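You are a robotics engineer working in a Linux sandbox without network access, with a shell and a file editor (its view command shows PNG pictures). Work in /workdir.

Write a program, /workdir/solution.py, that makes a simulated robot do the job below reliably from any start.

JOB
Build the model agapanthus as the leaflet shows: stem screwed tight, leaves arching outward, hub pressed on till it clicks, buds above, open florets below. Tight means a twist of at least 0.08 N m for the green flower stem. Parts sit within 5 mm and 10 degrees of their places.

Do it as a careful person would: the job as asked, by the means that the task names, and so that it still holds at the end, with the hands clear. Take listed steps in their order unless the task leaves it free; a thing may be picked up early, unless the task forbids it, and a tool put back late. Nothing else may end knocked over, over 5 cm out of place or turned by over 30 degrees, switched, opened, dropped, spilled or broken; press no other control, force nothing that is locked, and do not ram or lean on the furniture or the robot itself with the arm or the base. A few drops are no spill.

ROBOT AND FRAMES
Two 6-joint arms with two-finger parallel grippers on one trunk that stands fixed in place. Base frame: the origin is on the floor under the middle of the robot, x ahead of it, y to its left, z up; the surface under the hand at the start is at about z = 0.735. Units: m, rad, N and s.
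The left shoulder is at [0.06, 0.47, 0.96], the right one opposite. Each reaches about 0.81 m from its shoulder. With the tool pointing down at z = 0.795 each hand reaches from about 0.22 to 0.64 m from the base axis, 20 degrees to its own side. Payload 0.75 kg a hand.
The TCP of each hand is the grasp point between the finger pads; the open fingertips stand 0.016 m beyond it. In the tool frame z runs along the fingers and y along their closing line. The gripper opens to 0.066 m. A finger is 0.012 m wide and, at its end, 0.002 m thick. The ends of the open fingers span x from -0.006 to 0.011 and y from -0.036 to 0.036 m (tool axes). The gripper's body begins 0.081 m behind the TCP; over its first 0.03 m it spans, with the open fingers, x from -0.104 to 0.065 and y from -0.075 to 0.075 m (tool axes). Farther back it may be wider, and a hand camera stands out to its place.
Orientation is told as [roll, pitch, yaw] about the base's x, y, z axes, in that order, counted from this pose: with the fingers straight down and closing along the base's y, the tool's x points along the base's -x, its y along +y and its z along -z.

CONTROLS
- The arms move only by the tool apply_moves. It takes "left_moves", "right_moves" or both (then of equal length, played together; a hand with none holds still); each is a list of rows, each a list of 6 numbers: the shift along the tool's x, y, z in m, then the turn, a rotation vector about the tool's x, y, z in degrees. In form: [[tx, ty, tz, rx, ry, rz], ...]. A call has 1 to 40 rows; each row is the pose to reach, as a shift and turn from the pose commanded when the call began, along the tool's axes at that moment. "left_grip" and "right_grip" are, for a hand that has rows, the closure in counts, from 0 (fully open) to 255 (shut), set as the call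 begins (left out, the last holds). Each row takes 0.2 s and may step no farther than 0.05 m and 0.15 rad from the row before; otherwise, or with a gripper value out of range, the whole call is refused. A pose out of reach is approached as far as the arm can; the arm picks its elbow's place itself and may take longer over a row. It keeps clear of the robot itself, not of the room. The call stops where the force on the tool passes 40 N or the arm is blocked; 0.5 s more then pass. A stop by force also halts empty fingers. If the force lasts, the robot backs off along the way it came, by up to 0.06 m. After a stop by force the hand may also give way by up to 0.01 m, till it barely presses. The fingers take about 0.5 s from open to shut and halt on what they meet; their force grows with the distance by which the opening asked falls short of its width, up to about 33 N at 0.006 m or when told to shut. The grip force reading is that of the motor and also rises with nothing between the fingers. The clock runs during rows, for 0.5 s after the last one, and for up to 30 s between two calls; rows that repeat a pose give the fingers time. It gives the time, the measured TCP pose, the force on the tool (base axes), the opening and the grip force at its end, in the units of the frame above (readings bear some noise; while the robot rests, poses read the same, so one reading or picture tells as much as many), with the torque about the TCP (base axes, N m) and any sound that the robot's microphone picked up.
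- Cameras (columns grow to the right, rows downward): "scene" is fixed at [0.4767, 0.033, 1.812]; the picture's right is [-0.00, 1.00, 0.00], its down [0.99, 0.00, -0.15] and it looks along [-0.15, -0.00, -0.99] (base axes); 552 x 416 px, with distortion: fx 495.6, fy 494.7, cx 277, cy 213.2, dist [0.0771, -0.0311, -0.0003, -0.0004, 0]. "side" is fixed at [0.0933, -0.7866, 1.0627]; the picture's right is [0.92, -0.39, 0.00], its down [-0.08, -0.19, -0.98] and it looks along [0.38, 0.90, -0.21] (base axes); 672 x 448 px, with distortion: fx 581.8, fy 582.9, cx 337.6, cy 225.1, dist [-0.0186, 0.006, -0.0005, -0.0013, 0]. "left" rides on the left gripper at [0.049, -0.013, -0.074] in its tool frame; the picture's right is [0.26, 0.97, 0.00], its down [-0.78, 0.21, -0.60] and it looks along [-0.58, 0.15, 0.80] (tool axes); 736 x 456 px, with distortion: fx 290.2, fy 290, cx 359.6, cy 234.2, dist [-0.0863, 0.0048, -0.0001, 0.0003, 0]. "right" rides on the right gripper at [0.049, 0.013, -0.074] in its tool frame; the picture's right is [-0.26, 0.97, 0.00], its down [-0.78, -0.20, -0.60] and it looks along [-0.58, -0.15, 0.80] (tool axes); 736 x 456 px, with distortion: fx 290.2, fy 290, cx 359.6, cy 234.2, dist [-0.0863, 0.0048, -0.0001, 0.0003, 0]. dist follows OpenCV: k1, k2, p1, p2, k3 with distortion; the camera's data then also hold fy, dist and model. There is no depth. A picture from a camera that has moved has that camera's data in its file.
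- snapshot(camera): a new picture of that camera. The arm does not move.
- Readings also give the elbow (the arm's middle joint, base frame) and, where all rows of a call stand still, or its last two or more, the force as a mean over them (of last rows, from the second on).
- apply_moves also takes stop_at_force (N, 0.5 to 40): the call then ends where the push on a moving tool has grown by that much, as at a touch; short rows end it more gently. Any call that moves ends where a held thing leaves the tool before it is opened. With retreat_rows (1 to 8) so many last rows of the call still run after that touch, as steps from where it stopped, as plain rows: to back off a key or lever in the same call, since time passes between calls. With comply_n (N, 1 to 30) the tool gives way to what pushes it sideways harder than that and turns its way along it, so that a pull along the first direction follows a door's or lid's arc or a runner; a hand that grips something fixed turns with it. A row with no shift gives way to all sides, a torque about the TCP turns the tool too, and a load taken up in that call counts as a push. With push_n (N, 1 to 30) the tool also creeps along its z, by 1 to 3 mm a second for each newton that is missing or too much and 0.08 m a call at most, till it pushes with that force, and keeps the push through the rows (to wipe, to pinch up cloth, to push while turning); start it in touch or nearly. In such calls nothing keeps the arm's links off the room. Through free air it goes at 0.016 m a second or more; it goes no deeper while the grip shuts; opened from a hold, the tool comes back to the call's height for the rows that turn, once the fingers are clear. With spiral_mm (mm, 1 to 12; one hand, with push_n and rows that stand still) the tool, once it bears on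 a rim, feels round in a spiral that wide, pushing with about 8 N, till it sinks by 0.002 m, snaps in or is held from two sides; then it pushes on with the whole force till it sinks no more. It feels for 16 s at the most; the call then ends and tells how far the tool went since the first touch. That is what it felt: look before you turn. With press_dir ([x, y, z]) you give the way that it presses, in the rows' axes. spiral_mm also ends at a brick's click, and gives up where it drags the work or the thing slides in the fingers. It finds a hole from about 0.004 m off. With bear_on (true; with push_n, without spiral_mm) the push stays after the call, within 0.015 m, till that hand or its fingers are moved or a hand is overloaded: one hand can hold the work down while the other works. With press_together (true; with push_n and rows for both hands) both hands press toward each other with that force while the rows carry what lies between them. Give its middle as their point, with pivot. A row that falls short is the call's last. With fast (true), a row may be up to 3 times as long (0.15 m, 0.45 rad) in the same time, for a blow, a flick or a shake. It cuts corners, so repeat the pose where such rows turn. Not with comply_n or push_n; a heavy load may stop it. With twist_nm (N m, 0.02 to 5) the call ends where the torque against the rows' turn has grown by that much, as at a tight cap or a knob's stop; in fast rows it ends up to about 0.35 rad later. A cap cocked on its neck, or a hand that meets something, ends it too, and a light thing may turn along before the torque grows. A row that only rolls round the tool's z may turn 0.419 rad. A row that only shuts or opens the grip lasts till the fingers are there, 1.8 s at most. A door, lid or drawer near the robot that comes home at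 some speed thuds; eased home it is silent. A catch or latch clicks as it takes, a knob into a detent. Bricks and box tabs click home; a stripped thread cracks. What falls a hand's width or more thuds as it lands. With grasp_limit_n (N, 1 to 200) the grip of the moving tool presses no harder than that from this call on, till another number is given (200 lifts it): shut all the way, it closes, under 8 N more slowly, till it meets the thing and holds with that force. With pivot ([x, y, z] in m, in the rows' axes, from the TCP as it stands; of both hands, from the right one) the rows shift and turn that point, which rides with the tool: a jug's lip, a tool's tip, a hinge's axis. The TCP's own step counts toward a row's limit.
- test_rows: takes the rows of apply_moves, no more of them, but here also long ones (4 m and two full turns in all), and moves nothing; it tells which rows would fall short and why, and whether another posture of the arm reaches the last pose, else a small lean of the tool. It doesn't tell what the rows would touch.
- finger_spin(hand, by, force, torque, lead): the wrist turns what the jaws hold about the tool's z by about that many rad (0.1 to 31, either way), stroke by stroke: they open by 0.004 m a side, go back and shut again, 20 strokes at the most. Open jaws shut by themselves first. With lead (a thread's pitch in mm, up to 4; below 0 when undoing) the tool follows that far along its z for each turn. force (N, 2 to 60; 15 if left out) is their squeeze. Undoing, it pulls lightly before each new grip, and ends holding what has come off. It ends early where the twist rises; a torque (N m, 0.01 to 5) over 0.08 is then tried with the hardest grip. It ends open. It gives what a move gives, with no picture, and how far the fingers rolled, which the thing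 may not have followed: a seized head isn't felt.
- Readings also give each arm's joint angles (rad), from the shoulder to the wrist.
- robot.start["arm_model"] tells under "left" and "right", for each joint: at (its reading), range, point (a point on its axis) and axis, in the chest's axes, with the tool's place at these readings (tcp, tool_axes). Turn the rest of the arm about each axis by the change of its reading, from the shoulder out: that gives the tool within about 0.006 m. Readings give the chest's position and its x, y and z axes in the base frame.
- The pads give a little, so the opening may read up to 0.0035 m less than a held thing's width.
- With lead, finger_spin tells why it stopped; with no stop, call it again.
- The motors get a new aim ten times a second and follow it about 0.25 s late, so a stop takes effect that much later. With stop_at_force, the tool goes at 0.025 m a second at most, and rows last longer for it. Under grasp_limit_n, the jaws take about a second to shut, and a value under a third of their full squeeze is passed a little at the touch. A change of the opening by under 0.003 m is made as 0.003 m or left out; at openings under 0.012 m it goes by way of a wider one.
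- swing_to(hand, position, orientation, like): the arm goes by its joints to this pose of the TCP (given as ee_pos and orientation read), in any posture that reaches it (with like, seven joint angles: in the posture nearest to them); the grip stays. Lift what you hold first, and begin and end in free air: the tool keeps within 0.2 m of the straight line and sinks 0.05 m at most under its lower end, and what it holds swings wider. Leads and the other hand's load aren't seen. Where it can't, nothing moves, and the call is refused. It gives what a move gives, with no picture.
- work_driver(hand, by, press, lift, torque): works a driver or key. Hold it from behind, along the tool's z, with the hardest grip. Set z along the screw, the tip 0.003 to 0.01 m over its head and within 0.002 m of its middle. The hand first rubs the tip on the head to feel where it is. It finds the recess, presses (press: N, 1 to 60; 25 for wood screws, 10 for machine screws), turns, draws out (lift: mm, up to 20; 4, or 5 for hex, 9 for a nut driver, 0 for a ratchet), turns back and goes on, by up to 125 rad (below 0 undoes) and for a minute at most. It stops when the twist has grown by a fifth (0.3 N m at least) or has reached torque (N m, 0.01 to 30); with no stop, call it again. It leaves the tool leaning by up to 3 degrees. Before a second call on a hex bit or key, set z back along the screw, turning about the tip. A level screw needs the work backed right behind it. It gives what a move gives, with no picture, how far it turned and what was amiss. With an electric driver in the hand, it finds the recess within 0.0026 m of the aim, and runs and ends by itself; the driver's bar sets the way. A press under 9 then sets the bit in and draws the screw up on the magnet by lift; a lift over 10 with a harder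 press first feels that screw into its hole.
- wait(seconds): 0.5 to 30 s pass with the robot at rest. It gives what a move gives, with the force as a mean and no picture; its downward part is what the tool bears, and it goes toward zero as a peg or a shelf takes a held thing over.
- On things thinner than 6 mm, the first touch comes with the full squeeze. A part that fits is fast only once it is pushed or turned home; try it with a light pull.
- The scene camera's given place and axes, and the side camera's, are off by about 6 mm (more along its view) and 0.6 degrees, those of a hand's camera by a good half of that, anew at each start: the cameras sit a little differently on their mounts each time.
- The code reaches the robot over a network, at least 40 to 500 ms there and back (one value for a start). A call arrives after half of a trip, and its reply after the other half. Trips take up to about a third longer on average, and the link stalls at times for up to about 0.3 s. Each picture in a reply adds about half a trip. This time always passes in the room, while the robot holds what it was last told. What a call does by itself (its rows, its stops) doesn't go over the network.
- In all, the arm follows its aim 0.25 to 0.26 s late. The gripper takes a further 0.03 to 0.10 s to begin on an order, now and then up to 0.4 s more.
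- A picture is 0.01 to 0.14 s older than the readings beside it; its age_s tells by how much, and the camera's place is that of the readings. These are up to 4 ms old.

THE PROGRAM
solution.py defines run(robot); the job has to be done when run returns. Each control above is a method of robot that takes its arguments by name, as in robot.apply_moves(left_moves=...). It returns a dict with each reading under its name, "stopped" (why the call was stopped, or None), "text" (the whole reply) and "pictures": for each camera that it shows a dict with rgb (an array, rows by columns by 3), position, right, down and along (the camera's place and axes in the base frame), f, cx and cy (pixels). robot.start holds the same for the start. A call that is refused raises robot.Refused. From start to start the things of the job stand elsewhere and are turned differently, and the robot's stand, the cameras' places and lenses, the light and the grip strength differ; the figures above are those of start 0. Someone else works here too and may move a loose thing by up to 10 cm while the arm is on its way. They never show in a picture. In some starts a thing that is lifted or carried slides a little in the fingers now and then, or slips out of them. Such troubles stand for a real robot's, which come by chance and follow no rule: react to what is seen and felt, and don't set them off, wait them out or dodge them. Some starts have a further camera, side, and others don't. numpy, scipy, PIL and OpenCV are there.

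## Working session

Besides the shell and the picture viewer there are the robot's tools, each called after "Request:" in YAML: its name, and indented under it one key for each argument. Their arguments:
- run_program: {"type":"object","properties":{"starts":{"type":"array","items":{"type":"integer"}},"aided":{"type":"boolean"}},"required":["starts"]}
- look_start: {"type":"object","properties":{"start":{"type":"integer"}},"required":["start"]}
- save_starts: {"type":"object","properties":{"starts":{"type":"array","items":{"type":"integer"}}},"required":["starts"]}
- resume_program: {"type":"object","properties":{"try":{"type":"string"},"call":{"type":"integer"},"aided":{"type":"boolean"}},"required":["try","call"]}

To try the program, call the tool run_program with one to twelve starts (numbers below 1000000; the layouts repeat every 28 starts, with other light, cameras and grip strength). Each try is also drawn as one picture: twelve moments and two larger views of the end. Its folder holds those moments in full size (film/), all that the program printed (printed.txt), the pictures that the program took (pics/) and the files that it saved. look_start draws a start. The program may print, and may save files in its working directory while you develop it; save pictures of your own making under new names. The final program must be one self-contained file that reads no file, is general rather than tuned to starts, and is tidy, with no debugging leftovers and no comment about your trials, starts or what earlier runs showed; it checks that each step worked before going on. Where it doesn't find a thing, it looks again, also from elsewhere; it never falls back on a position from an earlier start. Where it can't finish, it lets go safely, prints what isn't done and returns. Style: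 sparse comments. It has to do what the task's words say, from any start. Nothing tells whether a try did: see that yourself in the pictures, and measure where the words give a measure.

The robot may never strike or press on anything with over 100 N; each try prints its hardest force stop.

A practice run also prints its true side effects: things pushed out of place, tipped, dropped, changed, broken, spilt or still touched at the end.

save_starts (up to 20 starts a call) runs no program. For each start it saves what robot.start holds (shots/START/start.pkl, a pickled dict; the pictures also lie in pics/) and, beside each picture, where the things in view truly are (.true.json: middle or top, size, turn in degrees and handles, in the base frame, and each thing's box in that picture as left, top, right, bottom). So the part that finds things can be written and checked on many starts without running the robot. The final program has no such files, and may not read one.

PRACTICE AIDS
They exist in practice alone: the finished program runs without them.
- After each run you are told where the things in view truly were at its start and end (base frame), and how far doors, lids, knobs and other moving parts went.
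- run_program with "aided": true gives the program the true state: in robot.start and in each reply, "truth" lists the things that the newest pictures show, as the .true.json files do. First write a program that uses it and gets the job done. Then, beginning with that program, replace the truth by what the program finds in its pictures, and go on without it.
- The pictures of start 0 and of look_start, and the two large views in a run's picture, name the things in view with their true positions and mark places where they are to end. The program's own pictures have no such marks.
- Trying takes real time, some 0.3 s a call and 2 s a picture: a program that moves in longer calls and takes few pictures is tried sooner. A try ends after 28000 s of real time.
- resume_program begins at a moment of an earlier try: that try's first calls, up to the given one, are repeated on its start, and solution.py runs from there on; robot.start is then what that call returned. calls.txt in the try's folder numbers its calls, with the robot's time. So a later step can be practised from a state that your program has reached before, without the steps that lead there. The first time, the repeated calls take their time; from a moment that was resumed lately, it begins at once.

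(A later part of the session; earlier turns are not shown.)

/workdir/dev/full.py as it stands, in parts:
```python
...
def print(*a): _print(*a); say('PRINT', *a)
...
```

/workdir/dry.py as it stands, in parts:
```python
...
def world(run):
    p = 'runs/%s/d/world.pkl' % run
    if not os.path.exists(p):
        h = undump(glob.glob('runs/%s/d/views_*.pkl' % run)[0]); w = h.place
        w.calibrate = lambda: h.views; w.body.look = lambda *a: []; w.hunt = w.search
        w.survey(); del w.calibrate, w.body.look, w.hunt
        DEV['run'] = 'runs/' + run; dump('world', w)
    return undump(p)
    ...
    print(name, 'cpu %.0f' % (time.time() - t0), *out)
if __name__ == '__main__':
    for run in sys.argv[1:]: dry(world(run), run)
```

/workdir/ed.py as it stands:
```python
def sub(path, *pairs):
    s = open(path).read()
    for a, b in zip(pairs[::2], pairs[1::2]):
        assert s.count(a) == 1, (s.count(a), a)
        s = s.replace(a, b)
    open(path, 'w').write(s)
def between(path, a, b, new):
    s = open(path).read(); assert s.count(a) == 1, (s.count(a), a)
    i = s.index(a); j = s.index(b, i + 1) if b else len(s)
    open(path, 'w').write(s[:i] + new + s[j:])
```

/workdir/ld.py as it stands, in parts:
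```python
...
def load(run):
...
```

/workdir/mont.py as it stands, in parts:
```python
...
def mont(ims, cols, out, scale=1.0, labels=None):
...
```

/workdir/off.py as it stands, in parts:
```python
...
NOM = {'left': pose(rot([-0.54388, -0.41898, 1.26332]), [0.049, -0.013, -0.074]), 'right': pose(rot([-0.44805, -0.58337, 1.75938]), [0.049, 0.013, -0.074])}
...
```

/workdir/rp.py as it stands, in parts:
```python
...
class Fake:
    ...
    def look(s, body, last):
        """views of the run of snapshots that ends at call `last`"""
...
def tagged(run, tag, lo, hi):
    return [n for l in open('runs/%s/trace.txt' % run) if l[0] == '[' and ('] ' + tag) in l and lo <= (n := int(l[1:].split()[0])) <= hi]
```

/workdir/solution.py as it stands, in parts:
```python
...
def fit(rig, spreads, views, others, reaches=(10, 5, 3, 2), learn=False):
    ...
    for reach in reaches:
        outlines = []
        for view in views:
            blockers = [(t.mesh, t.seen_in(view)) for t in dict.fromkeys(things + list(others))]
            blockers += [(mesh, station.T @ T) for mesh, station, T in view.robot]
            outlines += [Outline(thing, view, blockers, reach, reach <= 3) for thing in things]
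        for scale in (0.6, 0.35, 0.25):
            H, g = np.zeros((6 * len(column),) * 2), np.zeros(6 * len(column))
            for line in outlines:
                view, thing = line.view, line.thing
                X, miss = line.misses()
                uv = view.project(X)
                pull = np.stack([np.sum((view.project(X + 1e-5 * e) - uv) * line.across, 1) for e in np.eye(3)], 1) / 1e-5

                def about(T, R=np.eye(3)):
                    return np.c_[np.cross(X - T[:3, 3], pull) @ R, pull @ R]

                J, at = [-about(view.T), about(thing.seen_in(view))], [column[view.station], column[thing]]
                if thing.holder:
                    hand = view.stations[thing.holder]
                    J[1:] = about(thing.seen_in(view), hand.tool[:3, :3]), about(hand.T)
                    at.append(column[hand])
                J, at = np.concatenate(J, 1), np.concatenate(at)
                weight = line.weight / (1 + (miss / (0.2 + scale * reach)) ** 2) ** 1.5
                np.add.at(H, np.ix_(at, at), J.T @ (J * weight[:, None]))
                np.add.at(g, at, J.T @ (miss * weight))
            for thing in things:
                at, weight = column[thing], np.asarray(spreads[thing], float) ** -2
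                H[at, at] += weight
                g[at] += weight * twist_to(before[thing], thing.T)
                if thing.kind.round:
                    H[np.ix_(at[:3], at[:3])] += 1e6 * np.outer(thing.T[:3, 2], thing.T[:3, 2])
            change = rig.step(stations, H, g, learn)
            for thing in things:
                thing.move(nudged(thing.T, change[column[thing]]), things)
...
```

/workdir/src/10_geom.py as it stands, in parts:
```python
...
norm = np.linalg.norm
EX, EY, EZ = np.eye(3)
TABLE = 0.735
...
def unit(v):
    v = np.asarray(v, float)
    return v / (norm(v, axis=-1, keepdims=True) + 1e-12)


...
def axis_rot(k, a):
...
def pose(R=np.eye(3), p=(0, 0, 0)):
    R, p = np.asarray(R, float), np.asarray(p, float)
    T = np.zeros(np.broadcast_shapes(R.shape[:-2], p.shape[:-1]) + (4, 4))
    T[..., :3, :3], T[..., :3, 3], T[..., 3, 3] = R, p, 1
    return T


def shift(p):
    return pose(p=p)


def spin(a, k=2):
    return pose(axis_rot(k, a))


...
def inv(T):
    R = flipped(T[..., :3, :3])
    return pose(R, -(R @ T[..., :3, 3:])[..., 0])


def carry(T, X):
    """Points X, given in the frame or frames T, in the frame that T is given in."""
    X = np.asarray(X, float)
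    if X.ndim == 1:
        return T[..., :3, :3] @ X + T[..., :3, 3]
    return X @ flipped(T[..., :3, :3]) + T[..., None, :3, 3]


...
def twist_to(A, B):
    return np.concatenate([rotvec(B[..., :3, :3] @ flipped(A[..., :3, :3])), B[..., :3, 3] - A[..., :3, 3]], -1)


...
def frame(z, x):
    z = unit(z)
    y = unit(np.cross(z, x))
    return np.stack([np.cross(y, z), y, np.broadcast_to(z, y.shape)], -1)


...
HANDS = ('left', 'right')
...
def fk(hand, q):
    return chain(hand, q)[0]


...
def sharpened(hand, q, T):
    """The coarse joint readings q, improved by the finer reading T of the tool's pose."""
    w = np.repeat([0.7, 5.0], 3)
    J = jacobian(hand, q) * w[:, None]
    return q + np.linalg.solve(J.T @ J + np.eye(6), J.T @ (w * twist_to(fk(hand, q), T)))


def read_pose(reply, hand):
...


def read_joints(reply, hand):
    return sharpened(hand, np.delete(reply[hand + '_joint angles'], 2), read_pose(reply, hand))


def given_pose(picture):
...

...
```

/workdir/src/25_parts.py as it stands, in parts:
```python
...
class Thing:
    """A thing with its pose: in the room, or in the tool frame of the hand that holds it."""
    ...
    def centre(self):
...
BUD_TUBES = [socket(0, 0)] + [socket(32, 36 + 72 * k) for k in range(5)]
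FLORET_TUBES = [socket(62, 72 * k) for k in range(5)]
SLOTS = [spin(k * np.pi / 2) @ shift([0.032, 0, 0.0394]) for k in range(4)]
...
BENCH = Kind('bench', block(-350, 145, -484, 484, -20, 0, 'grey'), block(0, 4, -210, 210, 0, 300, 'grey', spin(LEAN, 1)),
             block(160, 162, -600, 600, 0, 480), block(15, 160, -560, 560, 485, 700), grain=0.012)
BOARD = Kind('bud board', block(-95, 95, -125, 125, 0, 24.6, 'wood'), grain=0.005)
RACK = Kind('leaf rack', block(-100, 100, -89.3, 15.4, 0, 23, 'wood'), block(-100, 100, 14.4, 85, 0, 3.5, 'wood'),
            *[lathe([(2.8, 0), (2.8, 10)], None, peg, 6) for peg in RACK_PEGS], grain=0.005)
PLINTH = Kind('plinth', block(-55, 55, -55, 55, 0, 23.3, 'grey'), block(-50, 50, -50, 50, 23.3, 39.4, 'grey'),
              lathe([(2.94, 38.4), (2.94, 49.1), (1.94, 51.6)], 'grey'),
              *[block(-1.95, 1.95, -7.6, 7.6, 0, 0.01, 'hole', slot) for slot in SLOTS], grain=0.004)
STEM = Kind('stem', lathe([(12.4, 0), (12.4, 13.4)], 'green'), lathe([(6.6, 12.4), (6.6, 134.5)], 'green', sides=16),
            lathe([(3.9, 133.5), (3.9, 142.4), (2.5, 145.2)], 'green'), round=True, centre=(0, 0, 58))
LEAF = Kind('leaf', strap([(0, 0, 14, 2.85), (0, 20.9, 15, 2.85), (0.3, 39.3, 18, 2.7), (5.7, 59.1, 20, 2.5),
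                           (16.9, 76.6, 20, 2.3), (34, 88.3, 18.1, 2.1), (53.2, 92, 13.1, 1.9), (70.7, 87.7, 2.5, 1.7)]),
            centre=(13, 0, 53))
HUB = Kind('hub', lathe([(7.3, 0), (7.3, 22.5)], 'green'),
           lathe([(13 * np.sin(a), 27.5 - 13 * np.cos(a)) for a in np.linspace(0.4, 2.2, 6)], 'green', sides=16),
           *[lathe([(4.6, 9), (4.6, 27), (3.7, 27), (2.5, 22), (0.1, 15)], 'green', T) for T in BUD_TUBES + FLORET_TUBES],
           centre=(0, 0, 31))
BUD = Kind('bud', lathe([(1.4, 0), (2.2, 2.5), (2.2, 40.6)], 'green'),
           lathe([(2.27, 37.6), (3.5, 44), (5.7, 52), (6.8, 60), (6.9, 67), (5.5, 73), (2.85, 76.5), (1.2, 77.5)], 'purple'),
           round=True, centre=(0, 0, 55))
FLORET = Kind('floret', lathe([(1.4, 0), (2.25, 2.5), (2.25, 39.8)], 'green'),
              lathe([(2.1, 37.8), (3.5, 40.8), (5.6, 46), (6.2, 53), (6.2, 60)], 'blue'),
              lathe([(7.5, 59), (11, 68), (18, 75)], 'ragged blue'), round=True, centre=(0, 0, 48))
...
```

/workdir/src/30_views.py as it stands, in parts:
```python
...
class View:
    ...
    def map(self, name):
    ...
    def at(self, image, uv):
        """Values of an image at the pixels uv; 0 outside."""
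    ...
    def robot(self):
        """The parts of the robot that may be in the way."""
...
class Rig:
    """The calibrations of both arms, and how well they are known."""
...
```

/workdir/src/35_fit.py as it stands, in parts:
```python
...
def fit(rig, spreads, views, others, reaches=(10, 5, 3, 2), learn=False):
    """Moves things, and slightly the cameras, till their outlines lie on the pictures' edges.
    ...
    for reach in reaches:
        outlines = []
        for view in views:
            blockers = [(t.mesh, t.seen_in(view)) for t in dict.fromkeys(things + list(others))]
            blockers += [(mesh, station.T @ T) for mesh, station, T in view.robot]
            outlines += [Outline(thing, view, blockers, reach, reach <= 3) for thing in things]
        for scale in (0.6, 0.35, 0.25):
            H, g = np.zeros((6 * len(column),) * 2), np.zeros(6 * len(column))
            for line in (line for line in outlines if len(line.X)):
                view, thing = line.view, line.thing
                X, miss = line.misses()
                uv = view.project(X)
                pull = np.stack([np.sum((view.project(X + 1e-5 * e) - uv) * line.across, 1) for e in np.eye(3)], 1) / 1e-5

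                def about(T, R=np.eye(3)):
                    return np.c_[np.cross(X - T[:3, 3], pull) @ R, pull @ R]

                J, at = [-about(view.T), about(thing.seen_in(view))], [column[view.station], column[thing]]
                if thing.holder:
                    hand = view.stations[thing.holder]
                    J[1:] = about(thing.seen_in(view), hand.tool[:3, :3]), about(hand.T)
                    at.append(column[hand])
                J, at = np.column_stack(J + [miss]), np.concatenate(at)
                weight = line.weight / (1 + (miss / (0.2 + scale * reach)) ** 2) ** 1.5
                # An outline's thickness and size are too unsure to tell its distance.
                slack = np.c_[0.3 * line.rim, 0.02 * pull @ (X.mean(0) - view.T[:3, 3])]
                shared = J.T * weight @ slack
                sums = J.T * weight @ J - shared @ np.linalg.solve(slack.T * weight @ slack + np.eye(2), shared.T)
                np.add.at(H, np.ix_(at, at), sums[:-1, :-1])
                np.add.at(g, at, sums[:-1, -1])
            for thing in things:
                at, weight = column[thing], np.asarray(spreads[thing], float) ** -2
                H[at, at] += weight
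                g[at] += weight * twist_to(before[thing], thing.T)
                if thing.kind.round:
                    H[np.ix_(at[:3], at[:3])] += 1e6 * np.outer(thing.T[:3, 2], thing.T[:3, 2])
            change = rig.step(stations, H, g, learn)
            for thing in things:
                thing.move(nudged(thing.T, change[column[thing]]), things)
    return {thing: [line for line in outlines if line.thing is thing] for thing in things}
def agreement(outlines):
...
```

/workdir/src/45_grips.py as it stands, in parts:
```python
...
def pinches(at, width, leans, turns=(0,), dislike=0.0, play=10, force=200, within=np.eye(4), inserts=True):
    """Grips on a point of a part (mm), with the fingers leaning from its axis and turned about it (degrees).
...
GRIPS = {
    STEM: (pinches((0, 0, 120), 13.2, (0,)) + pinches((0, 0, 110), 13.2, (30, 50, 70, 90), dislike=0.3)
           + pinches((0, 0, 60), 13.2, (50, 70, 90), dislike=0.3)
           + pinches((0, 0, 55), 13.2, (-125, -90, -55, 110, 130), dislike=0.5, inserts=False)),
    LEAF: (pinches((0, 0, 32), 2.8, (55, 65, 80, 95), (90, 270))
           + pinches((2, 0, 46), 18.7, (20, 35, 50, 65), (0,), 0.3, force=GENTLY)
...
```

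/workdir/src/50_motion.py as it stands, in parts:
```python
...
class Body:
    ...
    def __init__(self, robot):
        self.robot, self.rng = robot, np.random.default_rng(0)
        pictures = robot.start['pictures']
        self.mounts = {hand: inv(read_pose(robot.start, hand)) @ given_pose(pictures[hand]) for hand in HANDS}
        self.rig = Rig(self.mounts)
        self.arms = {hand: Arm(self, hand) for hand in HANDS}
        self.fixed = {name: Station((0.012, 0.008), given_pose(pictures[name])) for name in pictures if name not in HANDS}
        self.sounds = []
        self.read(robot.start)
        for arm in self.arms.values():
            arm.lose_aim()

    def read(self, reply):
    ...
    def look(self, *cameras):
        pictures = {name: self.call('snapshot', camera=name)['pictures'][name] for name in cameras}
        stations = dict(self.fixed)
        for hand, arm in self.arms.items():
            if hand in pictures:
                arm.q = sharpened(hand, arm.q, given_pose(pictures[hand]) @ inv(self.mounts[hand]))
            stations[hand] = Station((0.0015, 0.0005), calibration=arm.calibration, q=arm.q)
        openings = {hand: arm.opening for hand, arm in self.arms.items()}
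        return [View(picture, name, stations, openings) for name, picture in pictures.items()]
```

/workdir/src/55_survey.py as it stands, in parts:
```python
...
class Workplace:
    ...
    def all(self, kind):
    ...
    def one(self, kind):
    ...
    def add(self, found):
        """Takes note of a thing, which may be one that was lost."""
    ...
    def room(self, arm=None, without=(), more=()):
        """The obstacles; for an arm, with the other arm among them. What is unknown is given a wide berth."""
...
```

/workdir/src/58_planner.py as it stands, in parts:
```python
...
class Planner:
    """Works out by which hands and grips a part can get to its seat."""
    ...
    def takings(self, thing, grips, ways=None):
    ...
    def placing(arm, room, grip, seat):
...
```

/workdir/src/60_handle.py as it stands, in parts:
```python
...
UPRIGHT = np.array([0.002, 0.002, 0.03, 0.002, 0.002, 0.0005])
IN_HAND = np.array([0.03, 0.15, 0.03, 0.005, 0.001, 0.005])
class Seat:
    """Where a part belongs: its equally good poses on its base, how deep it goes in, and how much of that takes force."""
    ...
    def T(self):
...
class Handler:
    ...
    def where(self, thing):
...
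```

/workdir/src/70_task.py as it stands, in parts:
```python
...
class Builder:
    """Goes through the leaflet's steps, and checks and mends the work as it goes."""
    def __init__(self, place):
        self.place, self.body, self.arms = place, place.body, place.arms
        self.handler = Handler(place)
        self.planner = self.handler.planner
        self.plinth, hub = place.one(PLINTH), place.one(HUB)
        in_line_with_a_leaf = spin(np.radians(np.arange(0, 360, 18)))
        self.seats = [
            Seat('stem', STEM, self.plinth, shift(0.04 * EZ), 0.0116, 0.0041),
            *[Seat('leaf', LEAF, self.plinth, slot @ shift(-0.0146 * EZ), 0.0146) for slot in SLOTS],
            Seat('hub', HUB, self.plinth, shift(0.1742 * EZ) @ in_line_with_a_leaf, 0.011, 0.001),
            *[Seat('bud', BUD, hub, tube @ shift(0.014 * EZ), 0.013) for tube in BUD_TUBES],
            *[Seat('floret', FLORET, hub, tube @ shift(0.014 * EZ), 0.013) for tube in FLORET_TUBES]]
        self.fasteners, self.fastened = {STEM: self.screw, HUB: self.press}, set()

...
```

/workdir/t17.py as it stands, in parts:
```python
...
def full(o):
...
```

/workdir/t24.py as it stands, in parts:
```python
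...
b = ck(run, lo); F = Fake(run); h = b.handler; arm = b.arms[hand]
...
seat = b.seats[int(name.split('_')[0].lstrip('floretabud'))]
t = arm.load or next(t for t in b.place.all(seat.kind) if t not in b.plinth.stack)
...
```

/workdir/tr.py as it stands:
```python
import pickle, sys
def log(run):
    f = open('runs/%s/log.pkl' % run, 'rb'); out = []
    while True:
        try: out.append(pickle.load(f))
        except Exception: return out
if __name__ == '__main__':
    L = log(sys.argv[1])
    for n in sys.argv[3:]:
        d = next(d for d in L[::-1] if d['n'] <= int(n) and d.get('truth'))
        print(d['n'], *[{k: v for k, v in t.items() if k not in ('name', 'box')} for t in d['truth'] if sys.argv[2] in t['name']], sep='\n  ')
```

```bash
cd /workdir && cat > e_.py <<'E'
from ed import *
between('t24.py', "for n in tagged(", None, '''S = tagged(run, 'sight', lo, hi)
for n in range(S[0], hi + 1):
    if n in S:
        V = F.look(b.body, n); o = h.fit({t: IN_HAND, seat.base: UPRIGHT}, V, (24, 10, 5, 3, 2))
        print(n, 'S', ((inv(seat.T) @ h.where(t))[:3, 3] * 1e3).round(1), (seat.base.T[:3, 3] * 1e3).round(1), (t.T[:3, 3] * 1e3).round(1), *[(v.station.deviation[3:] * 1e3).round(1) for v in V], np.round([agreement(l) for l in o.values()], 2))
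    elif F.L[n]['call'] != 'snapshot':
        b.body.read(F.L[n]); print(n, ' ', ((inv(seat.T) @ h.where(t))[:3, 3] * 1e3).round(1))
''')
E
python e_.py; python t24.py 030_start1 2875 2916 left 5
```

```text
2883 S [-1.8  0.5 28.3] [ 413.4 -124.   909.6] [54.2  0.7 19.6] [ 0.1  0.  -0. ] [-0.  -0.   0.1] [0.77 0.83]
2884   [ 0.5 -1.6 17.2]
2885   [ 3.7  0.2 18.1]
2886   [ 2.7 -0.2 18.5]
2887   [-0.1  1.6 20. ]
2889 S [-1.9  3.5 22.1] [ 413.3 -124.1  909.5] [54.5  0.6 19.7] [0.  0.1 0. ] [-0.  -0.1 -0. ] [0.81 0.8 ]
2890   [-0.1  0.5 15. ]
2891   [-0.1 -1.  14.4]
2892   [ 0.5  0.9 14.9]
2893   [ 0.4  0.2 14.9]
2894   [-1.   1.2 10.4]
2896 S [-2.   3.4 13.1] [ 414.1 -124.   909.6] [54.   0.8 19.6] [-0.1 -0.2 -0.2] [0.  0.2 0.1] [0.78 0.83]
2897   [-1.9  3.9 19. ]
2899 S [-3.3  5.2 20.8] [ 413.9 -124.   909.6] [54.1  0.7 19.6] [ 0.   0.1 -0. ] [ 0.  -0.1  0.1] [0.82 0.81]
2900   [ 1.8  0.9 19. ]
2901   [ 1.4  0.9 19.7]
2902   [ 1.1  0.9 19.9]
2903   [ 0.4  0.3 20. ]
2905 S [-1.   1.8 21.5] [ 413.7 -124.1  909.5] [54.5  0.7 19.7] [-0.   0.1  0.1] [ 0.  -0.1  0. ] [0.77 0.81]
2906   [-1.8  0.3 15.8]
2907   [ 0.2  0.4 15.1]
2908   [-1.4  0.5 10.5]
2910 S [-2.2  2.5 13. ] [ 413.9 -124.2  909.5] [54.4  0.6 19.2] [-0.1 -0.  -0.1] [0.1 0.  0.1] [0.79 0.79]
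2911   [-1.8  2.1 19.8]
2913 S [-3.4  3.3 21.5] [ 413.6 -124.2  909.4] [54.8  0.7 19.2] [-0.   0.2  0.1] [ 0.1 -0.2 -0. ] [0.76 0.82]
2914   [ 1.  -0.2 20. ]
2916 S [ 0.2  1.1 21.6] [ 413.5 -124.3  909.3] [55.3  0.7 18.8] [-0.1  0.2  0.1] [ 0.1 -0.2 -0.1] [0.71 0.83]
```

```bash
cd /workdir && cat > t25.py <<'E'
from rp import *
F = Fake(sys.argv[1]); rows = []
for n, f in sorted(F.files.items()):
    cam = f.split('_')[-1][:-4]
    if cam != 'left': continue
    k = n
    while F.L[k]['call'] == 'snapshot': k -= 1
    r = F.L[k]; p = json.load(open(f[:-4] + '.json')); q0 = np.delete(r[cam + '_joint angles'], 2); T = read_pose(r, cam)
    M = inv(T) @ given_pose(p); rows.append(np.r_[n, M[:3, 3] * 1e3, twist_to(fk(cam, q0), T) * 1e3, twist_to(fk(cam, read_joints(r, cam)), T)[3:] * 1e3, q0])
rows = np.array(rows); print(np.median(rows, 0).round(1)[1:13]); print(rows.std(0).round(2)[1:13])
for r in rows[(rows[:, 0] > 2870) & (rows[:, 0] < 2905)]: print(r.round(1))
E
python t25.py 030_start1
```

```text
[ 48.1 -13.6 -74.6  -0.3   0.5   0.5  -0.    0.1  -0.   -0.    0.    0. ]
[1.03 1.08 0.79 1.15 1.07 1.23 0.36 0.26 0.45 0.05 0.07 0.04]
[2875.    49.4  -14.3  -75.2    0.5    1.1    0.3   -0.5    0.2   -0.6   -0.1    0.    -0.1    1.     0.4    1.9   -0.1    0.7    0.1]
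[2882.    47.2  -13.7  -73.1   -0.6   -1.1   -3.4   -0.7    0.2   -0.3   -0.1    0.2   -0.1    0.9    1.     1.5    2.6    1.6    2.9]
[2888.    46.9  -13.6  -73.1   -0.2    1.    -2.2   -0.5   -0.2    0.2   -0.    -0.     0.     0.9    1.     1.5    2.6    1.6    2.9]
[2895.    47.1  -13.5  -73.7   -1.1   -0.7    0.2    0.3    0.1   -0.     0.    -0.    -0.     0.9    1.     1.4    2.6    1.5    2.9]
[2898.    47.3  -13.9  -73.5   -0.6   -0.6   -0.1   -0.4   -0.3    0.2   -0.    -0.1   -0.     0.9    1.     1.4    2.6    1.6    2.9]
[2904.    47.3  -13.8  -73.4   -0.6   -1.3    0.5    0.     0.     0.6   -0.     0.     0.     0.9    1.     1.5    2.6    1.6    2.9]
```

```bash
cd /workdir && cat > t25.py <<'E'
from rp import *
for run in sys.argv[1:]:
  F = Fake(run)
  for hand in HANDS:
    A, B, W = [], [], []
    for n, f in sorted(F.files.items()):
        if f.split('_')[-1][:-4] != hand: continue
        k = n
        while F.L[k]['call'] == 'snapshot': k -= 1
        T, C = read_pose(F.L[k], hand), given_pose(json.load(open(f[:-4] + '.json')))
        A.append(np.c_[T[:3, :3], np.eye(3)]); B.append(twist_to(T @ pose(NOM[hand][:3, :3]), C))
    A, B = np.concatenate(A), np.array(B)
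    for part in (slice(3, 6), slice(0, 3)):
        x = np.linalg.lstsq(A, B[:, part].ravel(), rcond=None)[0]; res = norm((A @ x - B[:, part].ravel()).reshape(-1, 3), axis=1)
        print(run, hand, (x * 1e3).round(2), (np.percentile(res, [50, 90, 99, 100]) * 1e3).round(2))
E
python t25.py 030_start1 030_start4
```

```text
030_start1 left [ 48.6  -12.86 -73.96  -1.62  -0.15   0.86] [0.27 0.45 0.76 2.11]
030_start1 left [-0.4   0.49  0.71 -1.61  0.29 -1.48] [1.01 1.82 4.23 8.21]
030_start1 right [ 48.58  12.86 -73.97  -0.54   0.04  -0.03] [0.28 0.48 0.98 1.67]
030_start1 right [-0.66  0.42 -0.38 -1.59  0.2  -1.33] [1.06 1.97 4.94 8.43]
030_start4 left [ 48.59 -12.87 -73.94  -0.26   1.13   0.61] [0.26 0.41 0.65 1.  ]
030_start4 left [-0.48  0.41  0.65  1.43 -0.06  0.97] [1.05 1.76 3.04 3.9 ]
030_start4 right [ 48.58  12.87 -73.95  -0.03   0.39  -0.01] [0.25 0.46 0.88 2.23]
030_start4 right [-0.63  0.41 -0.34  1.41 -0.14  1.23] [1.07 1.83 3.63 6.59]
```

```bash
cd /workdir
cat > e_.py <<'E'
from ed import *
between('src/35_fit.py', "                J, at = np.column_stack(J + [miss])", "            for thing in things:\n                at, weight", '''                J, at = np.concatenate(J, 1), np.concatenate(at)
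                weight = line.weight / (1 + (miss / (0.2 + scale * reach)) ** 2) ** 1.5
                np.add.at(H, np.ix_(at, at), J.T @ (J * weight[:, None]))
                np.add.at(g, at, J.T @ (miss * weight))
''')
sub('src/35_fit.py', "for line in (line for line in outlines if len(line.X)):", "for line in outlines:")
sub('src/70_task.py', "slot @ shift(-0.0146 * EZ), 0.0146)", "slot @ shift(-0.0146 * EZ), 0.016)")
sub('src/50_motion.py', '''        self.mounts = {hand: inv(read_pose(robot.start, hand)) @ given_pose(pictures[hand]) for hand in HANDS}
        self.rig = Rig(self.mounts)
''', '''        self.rig = Rig({hand: inv(read_pose(robot.start, hand)) @ given_pose(pictures[hand]) for hand in HANDS})
''', '''            if hand in pictures:
                arm.q = sharpened(hand, arm.q, given_pose(pictures[hand]) @ inv(self.mounts[hand]))
''', '')
E
python e_.py; for r in 1 4; do grep -E "confirm|HOLDS" runs/030_start$r/trace.txt | awk '{n=substr($1,2)} $5=="confirm"{if(n!=p)printf "\n%s",n; p=n; printf " %s%s",substr($8,1,2),$7}' | tail -n 14 | awk 'NR%2==0' | cut -c1-200; echo; done; grep -A14 "FORGET bud" runs/030_start1/trace.txt | grep -v "travel\|confirm" | cut -c1-150;  grep "ADD bud\|HOLDS False bud" runs/030_start*/trace.txt | cut -c16-150
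```

```text
1900 st0.95
1963 st0.96
2099 st0.95 hu0.88
2586 st0.96 hu0.82 bu0.77 bu0.89 bu0.87 bu0.83 bu0.85 bu0.92
2654 st0.95 hu0.81 bu0.82 bu0.87 bu0.85 bu0.9 bu0.9 bu0.89
3515 st0.96 hu0.81 bu0.79 bu0.0 bu0.73 bu0.79 bu0.58 bu0.85 fl0.85 fl0.81 fl0.89 fl0.77 fl0.84
3614 st0.97 hu0.83 bu0.84 bu0.81 bu0.85 bu0.85 bu0.77 bu0.87 fl0.79 fl0.78 fl0.83 fl0.8 fl0.87

3957 st0.97 hu0.83
4025 st0.96 hu0.85
4361 pl0.97 le0.97 bu0.85
4432 st0.94 hu0.83 bu0.76 bu0.85 bu0.82 bu0.82 bu0.84 bu0.86
4580 st0.97 hu0.82 bu0.82 bu0.86 bu0.87 bu0.9 bu0.84 bu0.89 fl0.87
4720 pl0.93 fl0.75 le0.77 le0.66 le0.93 bu0.78
4870 st0.97 hu0.82 bu0.68 bu0.87 bu0.88 bu0.84 bu0.8 bu0.83 fl0.76 fl0.9 fl0.81

[3515 t4589 w6853 c365] FORGET bud [ 412.4 -117.8  948.5] z[-0.21  0.57  0.79] yaw 69
[3515 t4589 w6853 c365] HOLDS True bud [ 2.4 -0.2  4.8]
[3515 t4589 w6853 c365] HOLDS True bud [ 0.5 -0.7  6.8]
[3515 t4589 w6853 c365] HOLDS True bud [ 2.2 -0.6  7.1]
[3515 t4589 w6853 c365] HOLDS True bud [ 0.6 -0.5  6.3]
[3515 t4589 w6853 c365] HOLDS True floret [ 0.6 -1.1  5.8]
[3515 t4589 w6853 c365] HOLDS True floret [ 0.9 -0.6  6.2]
[3515 t4589 w6853 c365] HOLDS True floret [ 0.5 -0.7  4.8]
/trace.txt:[3434 t4466 w6669 c352] HOLDS False bud [ 3.9 -2.2  3.1]
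/trace.txt:[3462 t4522 w6732 c361] HOLDS False bud [ 3.9 -2.2  3.1]
/trace.txt:[3526 t4621 w6890 c367] ADD bud [ 423.3 -118.5  957.7] z[-0.39  0.67  0.63] yaw 65
/trace.txt:[3554 t4676 w6950 c376] HOLDS False bud [13.8  5.2 21.5]
/trace.txt:[4361 t5040 w8009 c415] ADD bud [374.1 -62.2 948.8] z[-0.45  0.4   0.8 ] yaw -33
/trace.txt:[4720 t5690 w8938 c485] ADD bud [379.  -60.3 948.9] z[0.27 0.51 0.82] yaw -45
/trace.txt:[4771 t5800 w9065 c503] HOLDS False bud [ 5.1 -0.8  8.4]
/trace.txt:[4799 t5855 w9129 c513] HOLDS False bud [ 5.1 -0.8  8.4]
```

```bash
cd /workdir && sed -n '/^def standing/,$p' src/37_find.py
```

```text
def standing(things, but=None):
    """The (mesh, pose) pairs of the things that no hand holds."""
    return [(thing.mesh, thing.T) for thing in things if thing is not but and not thing.holder]


def outposts(thing):
    skin = thing.mesh.skin
    return carry(thing.T, skin[::len(skin) // 40])


def settle(rig, thing, views, known, spread=LOOSE, reaches=(6, 3, 2)):
    """Fits a thing to its best views; returns how well it agrees with them, also without the most telling one."""
    views = best_views(views, outposts(thing), 4, standing(known, thing))
    if len(views) < 2:
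        return 0.0
    lines = sorted(fit(rig, {thing: spread}, views, known, reaches)[thing], key=lambda line: line.tally()[0])
    return min(agreement(lines), agreement(lines[:-1]) + 0.2)


def find_bench(points):
    """The pose of the table with its leaflet, from the landmarks on the leaflet."""
    x, y, z = points[(points[:, 2] > TABLE + 0.03) & (points[:, 2] < TABLE + 0.3) & (np.abs(points[:, 0] - 0.65) < 0.25)].T
    if len(x) < 30:
        return None
    foot = x - (z - TABLE) * np.tan(LEAN)
    slants = foot - np.linspace(-0.3, 0.3, 31)[:, None] * y
    on = np.abs(slants - np.median(slants, 1, keepdims=True)) < 0.005
    on = on[on.sum(1).argmax()]
    line, middle = np.polyfit(y[on], foot[on], 1), np.percentile(y[on], [1, 99]).mean()
    return Thing(BENCH, pose(axis_rot(2, -np.arctan(line[0])), [np.polyval(line, middle), middle, TABLE]))


def overhead(views, tone, height):
    """The mean of the views' maps of a tone, laid on a level plane."""
    X = grid(*FIELD, (height,)).astype(np.float32)
    total, count = 0, 0.3
    for view in views:
        uv = view.project(X).astype(np.float32).reshape(len(FIELD[0]), -1, 2)
        seen = cv2.remap(view.free, uv, None, cv2.INTER_NEAREST)
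        total, count = total + seen * (cv2.remap(view.map(tone), uv, None, cv2.INTER_LINEAR) / 255), count + seen
    return (total / count).astype(np.float32)


def footprint(kind):
    """What the plinth's edges, or a board's wood, look like from above."""
    span = np.arange(-1, 1.001, 1 / np.ceil((kind.mesh.radius + 0.02) / CELL))
    cells = grid(span, span) * (len(span) - 1) / 2 * CELL
    if kind is PLINTH:
        near, far = np.sort(np.abs(cells), 1).T
        lines = 3.0 * ((np.abs(far - 0.032) < CELL) & (near < 0.009)) + (np.abs(far - 0.05) < CELL / 2)
        blank = (lines == 0) & (far < 0.047) & (far > 0.014)
        pattern = lines / lines.sum() - blank / blank.sum()
    else:
        off = cKDTree(kind.mesh.skin[:, :2]).query(cells)[0]
        pattern = 2.5 * (off < 0.004) - 1.5 * (off < 0.02)
    return pattern.reshape(len(span), -1).astype(np.float32)


def find_stand(rig, kind, views, known):
    """Looks for the plinth, the rack or the board."""
    plan = overhead(views, *(('edge', TABLE + 0.0394) if kind is PLINTH else ('wood', TABLE + 0.018)))
    for stand in known:
        if stand.kind in (BOARD, RACK) and kind is not PLINTH:
            cells = (carry(stand.T, 1.05 * stand.mesh.skin)[:, :2] - [FIELD[0][0], FIELD[1][0]]) / CELL
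            cv2.fillConvexPoly(plan, cv2.convexHull(cells[:, ::-1].astype(np.int32)), 0)
    pattern, guesses = footprint(kind), []
    for degrees in range(0, 90 if kind is PLINTH else 180, 4):
        match = cv2.filter2D(plan, -1, ndimage.rotate(pattern, degrees, reshape=False, order=1), borderType=cv2.BORDER_CONSTANT)
        i, j = np.unravel_index(match.argmax(), match.shape)
        guesses.append((match[i, j], pose(axis_rot(2, np.radians(degrees)), [FIELD[0][i], FIELD[1][j], TABLE])))
    T = max(guesses, key=lambda guess: guess[0])[1]
    things = [Thing(kind, T @ spin(k * np.pi / 2)) for k in range(4 if kind is RACK else 1)]
    scores = [settle(rig, thing, views, known, STANDING, (12, 6, 3)) for thing in things]
    return things[np.argmax(scores)] if max(scores) > 0.5 else None


class Colours:
    """What the views show of green and blue, apart from the things that are known."""

    def __init__(self, views, known):
        self.views, self.known, self.open = views, known, {}
        for view, tone in itertools.product(views, HUES):
            clouds = [carry(thing.seen_in(view), skin) for thing in known
                      for skin in (thing.mesh.skins[1:2] if thing.kind is BENCH else thing.mesh.skins_of(tone))]
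            self.open[view, tone] = view.free & (1 - view.shade(clouds))

    def share(self, tone, X, views, blur=0):
        """For each point, how much of the tone the views show there."""
        total, count = 0, 0.6
        for view in views:
            uv = view.project(X)
            seen = view.at(self.open[view, tone], uv)
            image = cv2.dilate(view.map(tone), np.ones((2 * blur + 1,) * 2))
            total, count = total + seen * (view.at(image, uv) / 255), count + seen
        return total / count

    def likeness(self, kind, T, views, blur=0):
        shares = [self.share(tone, carry(T, probes), views, blur) for tone, probes in kind.mesh.probes.items()]
        return np.mean([(share ** 2).mean(-1) for share in shares], 0) ** 0.5

    def seeds(self, tone):
        """Points in the room where unexplained patches of a tone meet."""
        points = [np.zeros((0, 3))]
        for view in self.views:
            _, _, stats, centres = cv2.connectedComponentsWithStats((view.map(tone) > 128) & self.open[view, tone])
            large = [k for k in 1 + np.argsort(-stats[1:, 4])[:12] if stats[k, 4] > 12]
            for ray in view.rays(centres[large]) if large else ():
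                lengths = (TABLE + np.arange(0.004, 0.3, 0.004) - view.T[2, 3]) / ray[2]
                points.append(view.T[:3, 3] + lengths[lengths > 0.05, None] * ray)
        points = np.concatenate(points)
        points = points[np.all([(points[:, k] > FIELD[k][0]) & (points[:, k] < FIELD[k][-1]) for k in (0, 1)], 0)]
        share = self.share(tone, points, self.views, 2) - 0.5 * (points[:, 2] - TABLE)
        while len(points) and share.max() > 0.35:
            seed = points[share.argmax()]
            yield seed
            share[norm(points - seed, axis=1) < 0.022] = 0

    def pose_at(self, kind, seed, rng):
        """The pose around a seed in which a part covers most of its colours."""
        around = seed + grid(*[(-0.015, 0, 0.015)] * 2, (0.003,))
        views = best_views(self.views, around, 5, standing(self.known))
        R = np.r_[Rotation.random(700, rng).as_matrix(), rng.choice(kind.rests, 500)[:, :3, :3], np.tile(np.eye(3), (200, 1, 1))]
        R = axis_rot(2, rng.uniform(0, 2 * np.pi, len(R))) @ R
        anchors = rng.choice(kind.mesh.probes[kind.hue], (2, len(R))).mean(0)
        T = pose(R, seed - (R @ anchors[..., None])[..., 0])
        T[700::2, 2, 3] -= np.minimum(kind.lowest(T[700::2]) - TABLE, 0.025)
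        for size, keep in ((1, 60), (0.8, 30), (0.6, 20), (0.4, 10), (0.25, 6), (0.15, 4), (0, 1)) if views else ():
            height = kind.lowest(T) - TABLE
            odd = 15 * np.maximum(-0.004 - height, 0) + 0.05 * ramp(height, 0.003, 0.015)
            T = T[np.argsort(odd - self.likeness(kind, T, views, int(size > 0.7)))[:keep]]
            change = size * rng.normal(size=(480 // keep, keep, 6)) * np.repeat([0.25, 0.004], 3)
            change[0] = 0
            T = (T @ pose(rot(change[..., :3].reshape(-1, 3)).reshape(-1, keep, 3, 3), change[..., 3:] + kind.centre)
                 @ shift(-kind.centre)).reshape(-1, 4, 4)
        return T[0]


def plausible(thing, known):
    """Whether a thing lies on something, and not inside anything."""
    skin = carry(thing.T, thing.mesh.skin)
    gaps = cKDTree(cloud_of(standing(known)), balanced_tree=False).query(skin, distance_upper_bound=0.02)[0]
    return gaps.min() < 0.012 and np.mean(gaps < 0.003) < (0.6 if thing.kind is LEAF else 0.4) and skin[:, 2].min() > TABLE - 0.012


def find_part(rig, kind, views, known, rng):
    """Looks for a part that is not among the known things, wherever and however it lies."""
    colours = Colours(views, known)
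    for seed in itertools.islice(colours.seeds(kind.hue), 5):
        T = colours.pose_at(kind, seed, rng)
        things = [Thing(kind, T)]
        if kind is HUB:
            foot = carry(T, kind.centre) - kind.centre
            things += [Thing(kind, shift(foot) @ spin(np.radians(turn))) for turn in (0, 18, 36, 54)]
        scores = []
        for thing in things:
            scores.append(settle(rig, thing, views, known) * plausible(thing, known))
            if scores[-1] > 0.8:
                break
        if max(scores) > 0.6:
            return things[np.argmax(scores)]
    return None


def find_at(rig, kind, places, views, known):
    """The parts that stand at some of the given places."""
    colours, found = Colours(views, known), []
    for T in places[colours.likeness(kind, places, views, 1) > 0.3]:
        thing = Thing(kind, T)
        if settle(rig, thing, views, known, [0.05, 0.05, 0.05, 0.002, 0.002, 0.001], (4, 2)) > 0.6 and plausible(thing, known):
            found.append(thing)
    return found
```

```bash
cd /workdir && cat > t26.py <<'E'
from dry import *
w = world(sys.argv[1]); b = Builder(w); P = b.planner; bench = w.one(BENCH); print('bench', bench.T[:2, 3].round(2))
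def best(kind, seat, room):
    return [min(P.placing(a, room, g, seat).cost + g.dislike for g in GRIPS[kind] if g.inserts) for a in w.arms.values()]
for x in (0.32, 0.36, 0.40, 0.44, 0.48):
    line = ''
    for y in (0, -0.05, -0.1, -0.15):
        L, Fl = [], []
        for yaw in np.radians(np.arange(0, 360, 20)):
            T = shift([x, y, TABLE]) @ spin(yaw); pl = Thing(PLINTH, T); st = Thing(STEM, T @ shift(0.04 * EZ)); hub = Thing(HUB, T @ shift(0.1742 * EZ))
            leaves = [Thing(LEAF, T @ s @ shift(-0.0146 * EZ)) for s in SLOTS]
            w.things = [bench, pl, st, Thing(RACK, shift([9, 9, 0]))]
            L.append(best(LEAF, Seat('', LEAF, pl, SLOTS[0] @ shift(-0.0146 * EZ), 0.016), w.room()))
            w.things += leaves + [hub] + [Thing(BUD, hub.T @ s @ shift(0.014 * EZ)) for s in BUD_TUBES] + [Thing(FLORET, hub.T @ s @ shift(0.014 * EZ)) for s in FLORET_TUBES[1:]]
            Fl.append(best(FLORET, Seat('', FLORET, hub, FLORET_TUBES[0] @ shift(0.014 * EZ), 0.013), w.room()))
        def s(A): A = np.array(A); return '%4.1f(%2d,%2d)' % (A.min(1).max(), *np.isinf(A).sum(0))
        line += ' | L' + s(L) + ' F' + s(Fl)
    print(x, line, flush=True)
E
export OMP_NUM_THREADS=1 OPENBLAS_NUM_THREADS=1; (time python t26.py 028_start1) > o1.txt 2>&1 & python t26.py 028_start2 > o2.txt; wait; cat o1.txt o2.txt
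```

```text
bench [ 0.6  -0.03]
0.32  | L 0.6( 2, 2) F 0.8( 1, 1) | L 0.6( 5, 0) F 0.9( 3, 0) | L 0.6( 7, 0) F 1.7( 6, 0) | L 0.6( 8, 0) F 1.9( 9, 0)
0.36  | L 0.6( 1, 1) F 1.2( 3, 3) | L 0.6( 3, 0) F 1.0( 5, 0) | L 0.6( 6, 0) F 1.4( 8, 0) | L 0.6( 7, 0) F 1.9( 8, 0)
0.4  | L 1.2( 2, 2) F 1.9( 3, 4) | L 1.3( 3, 1) F 1.4( 5, 2) | L 0.7( 5, 0) F 1.4( 8, 0) | L 0.6( 7, 0) F 1.9( 9, 0)
0.44  | L 1.2( 3, 3) F 4.2( 4, 4) | L 1.4( 4, 2) F 2.1( 6, 2) | L 1.7( 6, 1) F 3.5( 8, 1) | L 1.0(10, 0) F 3.6( 9, 0)
0.48  | L 1.1( 4, 4) F inf( 6, 6) | L 1.2( 6, 3) F inf( 8, 4) | L 1.4( 7, 1) F inf( 8, 3) | L 2.2(11, 0) F 3.7(10, 1)

real	0m47.163s
user	0m45.067s
sys	0m0.150s
bench [0.56 0.17]
0.32  | L 0.6( 1, 1) F 0.9( 1, 1) | L 0.6( 5, 0) F 1.0( 3, 0) | L 0.6( 7, 0) F 1.8( 6, 0) | L 0.6( 8, 0) F 1.9( 8, 0)
0.36  | L 0.6( 1, 1) F 1.2( 2, 2) | L 0.6( 3, 0) F 1.4( 5, 0) | L 0.6( 6, 0) F 1.4( 8, 0) | L 0.6( 7, 0) F 1.9( 8, 0)
0.4  | L 1.2( 2, 2) F 1.9( 3, 3) | L 1.3( 3, 1) F 1.5( 5, 2) | L 0.7( 5, 0) F 1.4( 8, 0) | L 0.6( 7, 0) F 1.9( 9, 0)
0.44  | L 1.2( 4, 3) F 4.1( 4, 4) | L 1.3( 4, 2) F 2.1( 6, 2) | L 1.5( 6, 1) F 3.5( 9, 1) | L 1.0( 7, 0) F 3.6( 9, 0)
0.48  | L 1.1( 5, 4) F inf( 6, 6) | L 1.2( 6, 3) F inf( 8, 4) | L 1.3( 7, 1) F inf( 8, 3) | L 1.9(12, 0) F 3.7(10, 1)
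```

```bash
cd /workdir
cat > top.py <<'E'
from dry import *
def top(w, more=(), s=1000):
    im = np.full((int(0.62 * s), int(1.2 * s), 3), 255, np.uint8)
    col = {'leaf': (0, 160, 0), 'floret': (255, 0, 0), 'bud': (160, 0, 160), 'hub': (0, 0, 255), 'stem': (0, 90, 0), 'plinth': (90, 90, 90)}
    for t in w.things:
        X = carry(t.T, t.mesh.skin); X = X[X[:, 2] < TABLE + 0.3]
        for x, y, z in X: cv2.circle(im, (int((0.65 - y) * s), int((0.8 - x) * s)), 0, col.get(t.kind.name, (200, 200, 200) if t.kind is BENCH else (60, 140, 220)))
    for X in more:
        for x, y, z in X: cv2.circle(im, (int((0.65 - y) * s), int((0.8 - x) * s)), 0, (0, 0, 0))
    for x in (0.3, 0.4, 0.5, 0.6): cv2.putText(im, '+%.1f' % x, (int(0.65 * s) - 5, int((0.8 - x) * s) + 4), 0, 0.35, (0, 0, 0))
    return im
if __name__ == '__main__':
    mont([top(world(r), s=620) for r in sys.argv[1:]], 2, 'v/a.png', 1, sys.argv[1:])
E
python top.py 028_start{0,1,2,3,4,5}
```

```text
(no output)
```

View /workdir/v/a.png

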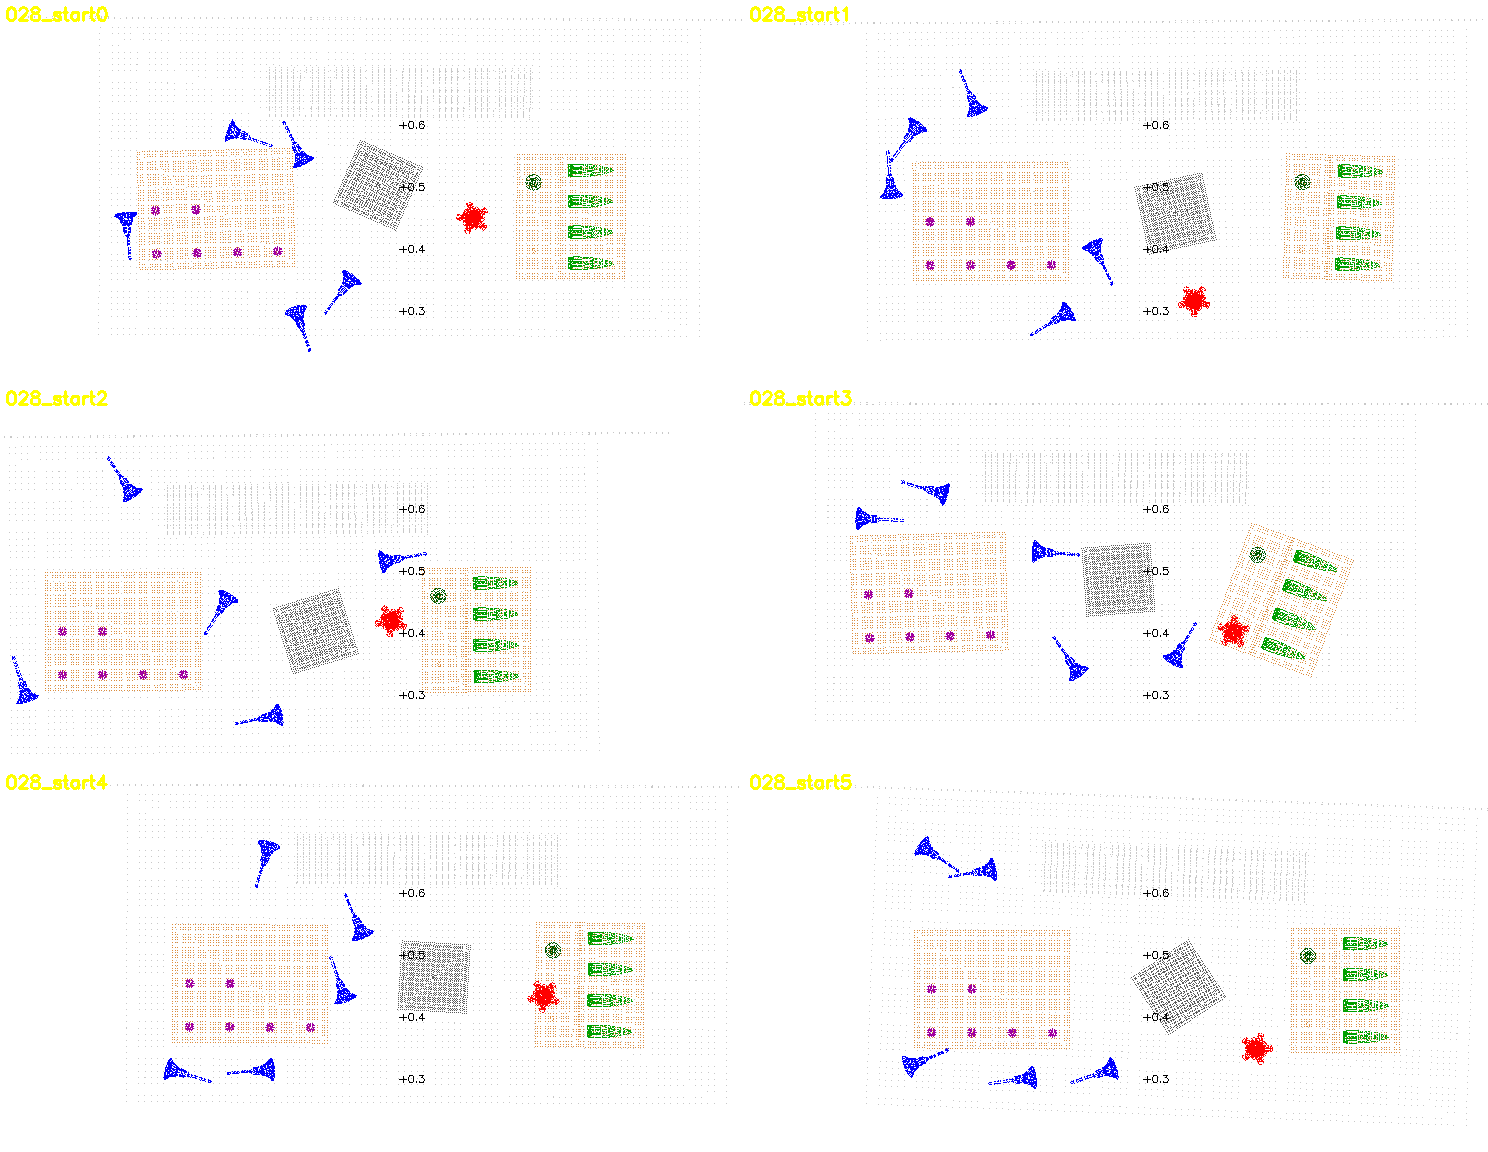

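```bash
cd /workdir && cat > syn.py <<'E'
from dry import *
import json
def truth(n):
    out = {}
    for f in glob.glob('shots/%d/pics/*.true.json' % n):
        d = json.load(open(f))
        for t in (d if isinstance(d, list) else d['things']): out[t['name'], tuple(t['centre'])] = t
    return list(out.values())
def synth(n):
    w = world('028_start1'); T = truth(n); P = lambda k: [t for t in T if k in t['name']]
    B = np.array([t['centre'] for t in P('bud')])
    if len(B) < 6 or not P('plinth'): return None
    yaw = np.radians(np.median([t['yaw'] for t in P('bud')]) + 90); R = axis_rot(2, yaw)
    c = B.mean(0) - R @ np.array([-0.07 * 4 / 6, 0.13 / 6, 0]); c[2] = TABLE
    w.things = [Thing(BENCH, shift(c + [0.145, -0.28, 0])), Thing(BOARD, pose(R, c)), Thing(RACK, shift([9, 9, 0])), Thing(PLINTH, shift([9, 9, 0]))]
    for t in P('floret'):
        a = np.radians(t['yaw'] - 90); z = unit([np.cos(a), np.sin(a), 0.22])
        w.things.append(Thing(FLORET, pose(frame(z, EZ), np.array(t['centre']) - 0.0375 * z)))
    return w
if __name__ == '__main__':
    def shallow(gs, d): return [g._replace(tool=g.tool @ shift(-d * EZ)) for g in gs]
    L = (-135, -120, -105, -90, -75, -60, 60, 75, 90, 105, 120, 135)
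    sets = [GRIPS[FLORET], shallow(pinches((0, 0, 54), 12.4, L, play=5), 0.0025), shallow(pinches((0, 0, 35), 4.5, L, play=5), 0.0025), shallow(pinches((0, 0, 15), 4.5, L, play=5), 0.003)]
    for n in map(int, sys.argv[1:]):
        w = synth(n)
        if not w: print(n, 'skip'); continue
        Pl = Planner(w); out = []
        for t in w.all(FLORET):
            c = min(v.cost for v in Pl.takings(t, sets[0]).values())
            if c > 2: out.append('%s %s' % (t.centre[:2].round(2), np.round([c] + [min(v.cost for v in Pl.takings(t, s).values()) for s in sets[1:]], 1)))
        print(n, len(w.all(FLORET)), *out)
E
export OMP_NUM_THREADS=1 OPENBLAS_NUM_THREADS=1; python syn.py $(seq 0 13) > o1.txt 2>&1 & python syn.py $(seq 14 27) > o2.txt; wait; cat o1.txt o2.txt
```

```text
0 5 [0.27 0.17] [2.5 1.  3.  inf] [0.42 0.44] [2.3 1.1 0.9 2. ] [0.56 0.17] [inf inf inf 2.7] [0.57 0.25] [inf 2.2 3.  inf]
1 5 [0.65 0.28] [2.3 0.3 1.3 3.6]
2 5 [0.52 0.01] [2.2 0.7 1.8 inf]
3 5
4 5 [0.45 0.11] [2.9 0.6 1.4 inf]
5 5
6 5 [0.66 0.32] [2.3 0.6 1.3 inf]
7 5
8 5 [0.66 0.28] [3.4 0.4 1.6 inf] [0.55 0.45] [inf 1.8 inf inf]
9 5 [0.28 0.46] [3.1 0.5 2.2 inf] [0.69 0.32] [2.5 0.8 1.7 inf]
10 5 [0.31 0.5 ] [inf 1.9 inf inf] [0.51 0.2 ] [inf inf inf inf]
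11 5 [0.53 0.05] [3.1 0.4 1.7 inf] [0.66 0.58] [2.5 0.2 1.1 3.3] [0.34 0.57] [inf 2.3 1.6 2.5]
12 5 [0.36 0.6 ] [inf 2.5 inf inf] [ 0.5  -0.01] [2.4 0.6 1.6 inf] [0.27 0.36] [3.2 1.2 3.4 inf]
13 5
14 5 [0.7  0.43] [3.2 1.  inf inf] [0.56 0.37] [inf inf 3.5 inf]
15 5
16 5
17 5 [0.42 0.49] [2.7 0.9 inf inf]
18 5
19 5 [ 0.56 -0.04] [2.3 1.2 1.9 inf] [0.49 0.45] [inf 1.8 inf inf]
20 5 [0.69 0.39] [2.  0.7 1.5 inf]
21 5 [0.56 0.17] [2.1 1.  3.  inf]
22 5 [0.53 0.05] [2.2 0.7 2.2 inf]
23 5
24 5
25 5
26 5
27 5
```

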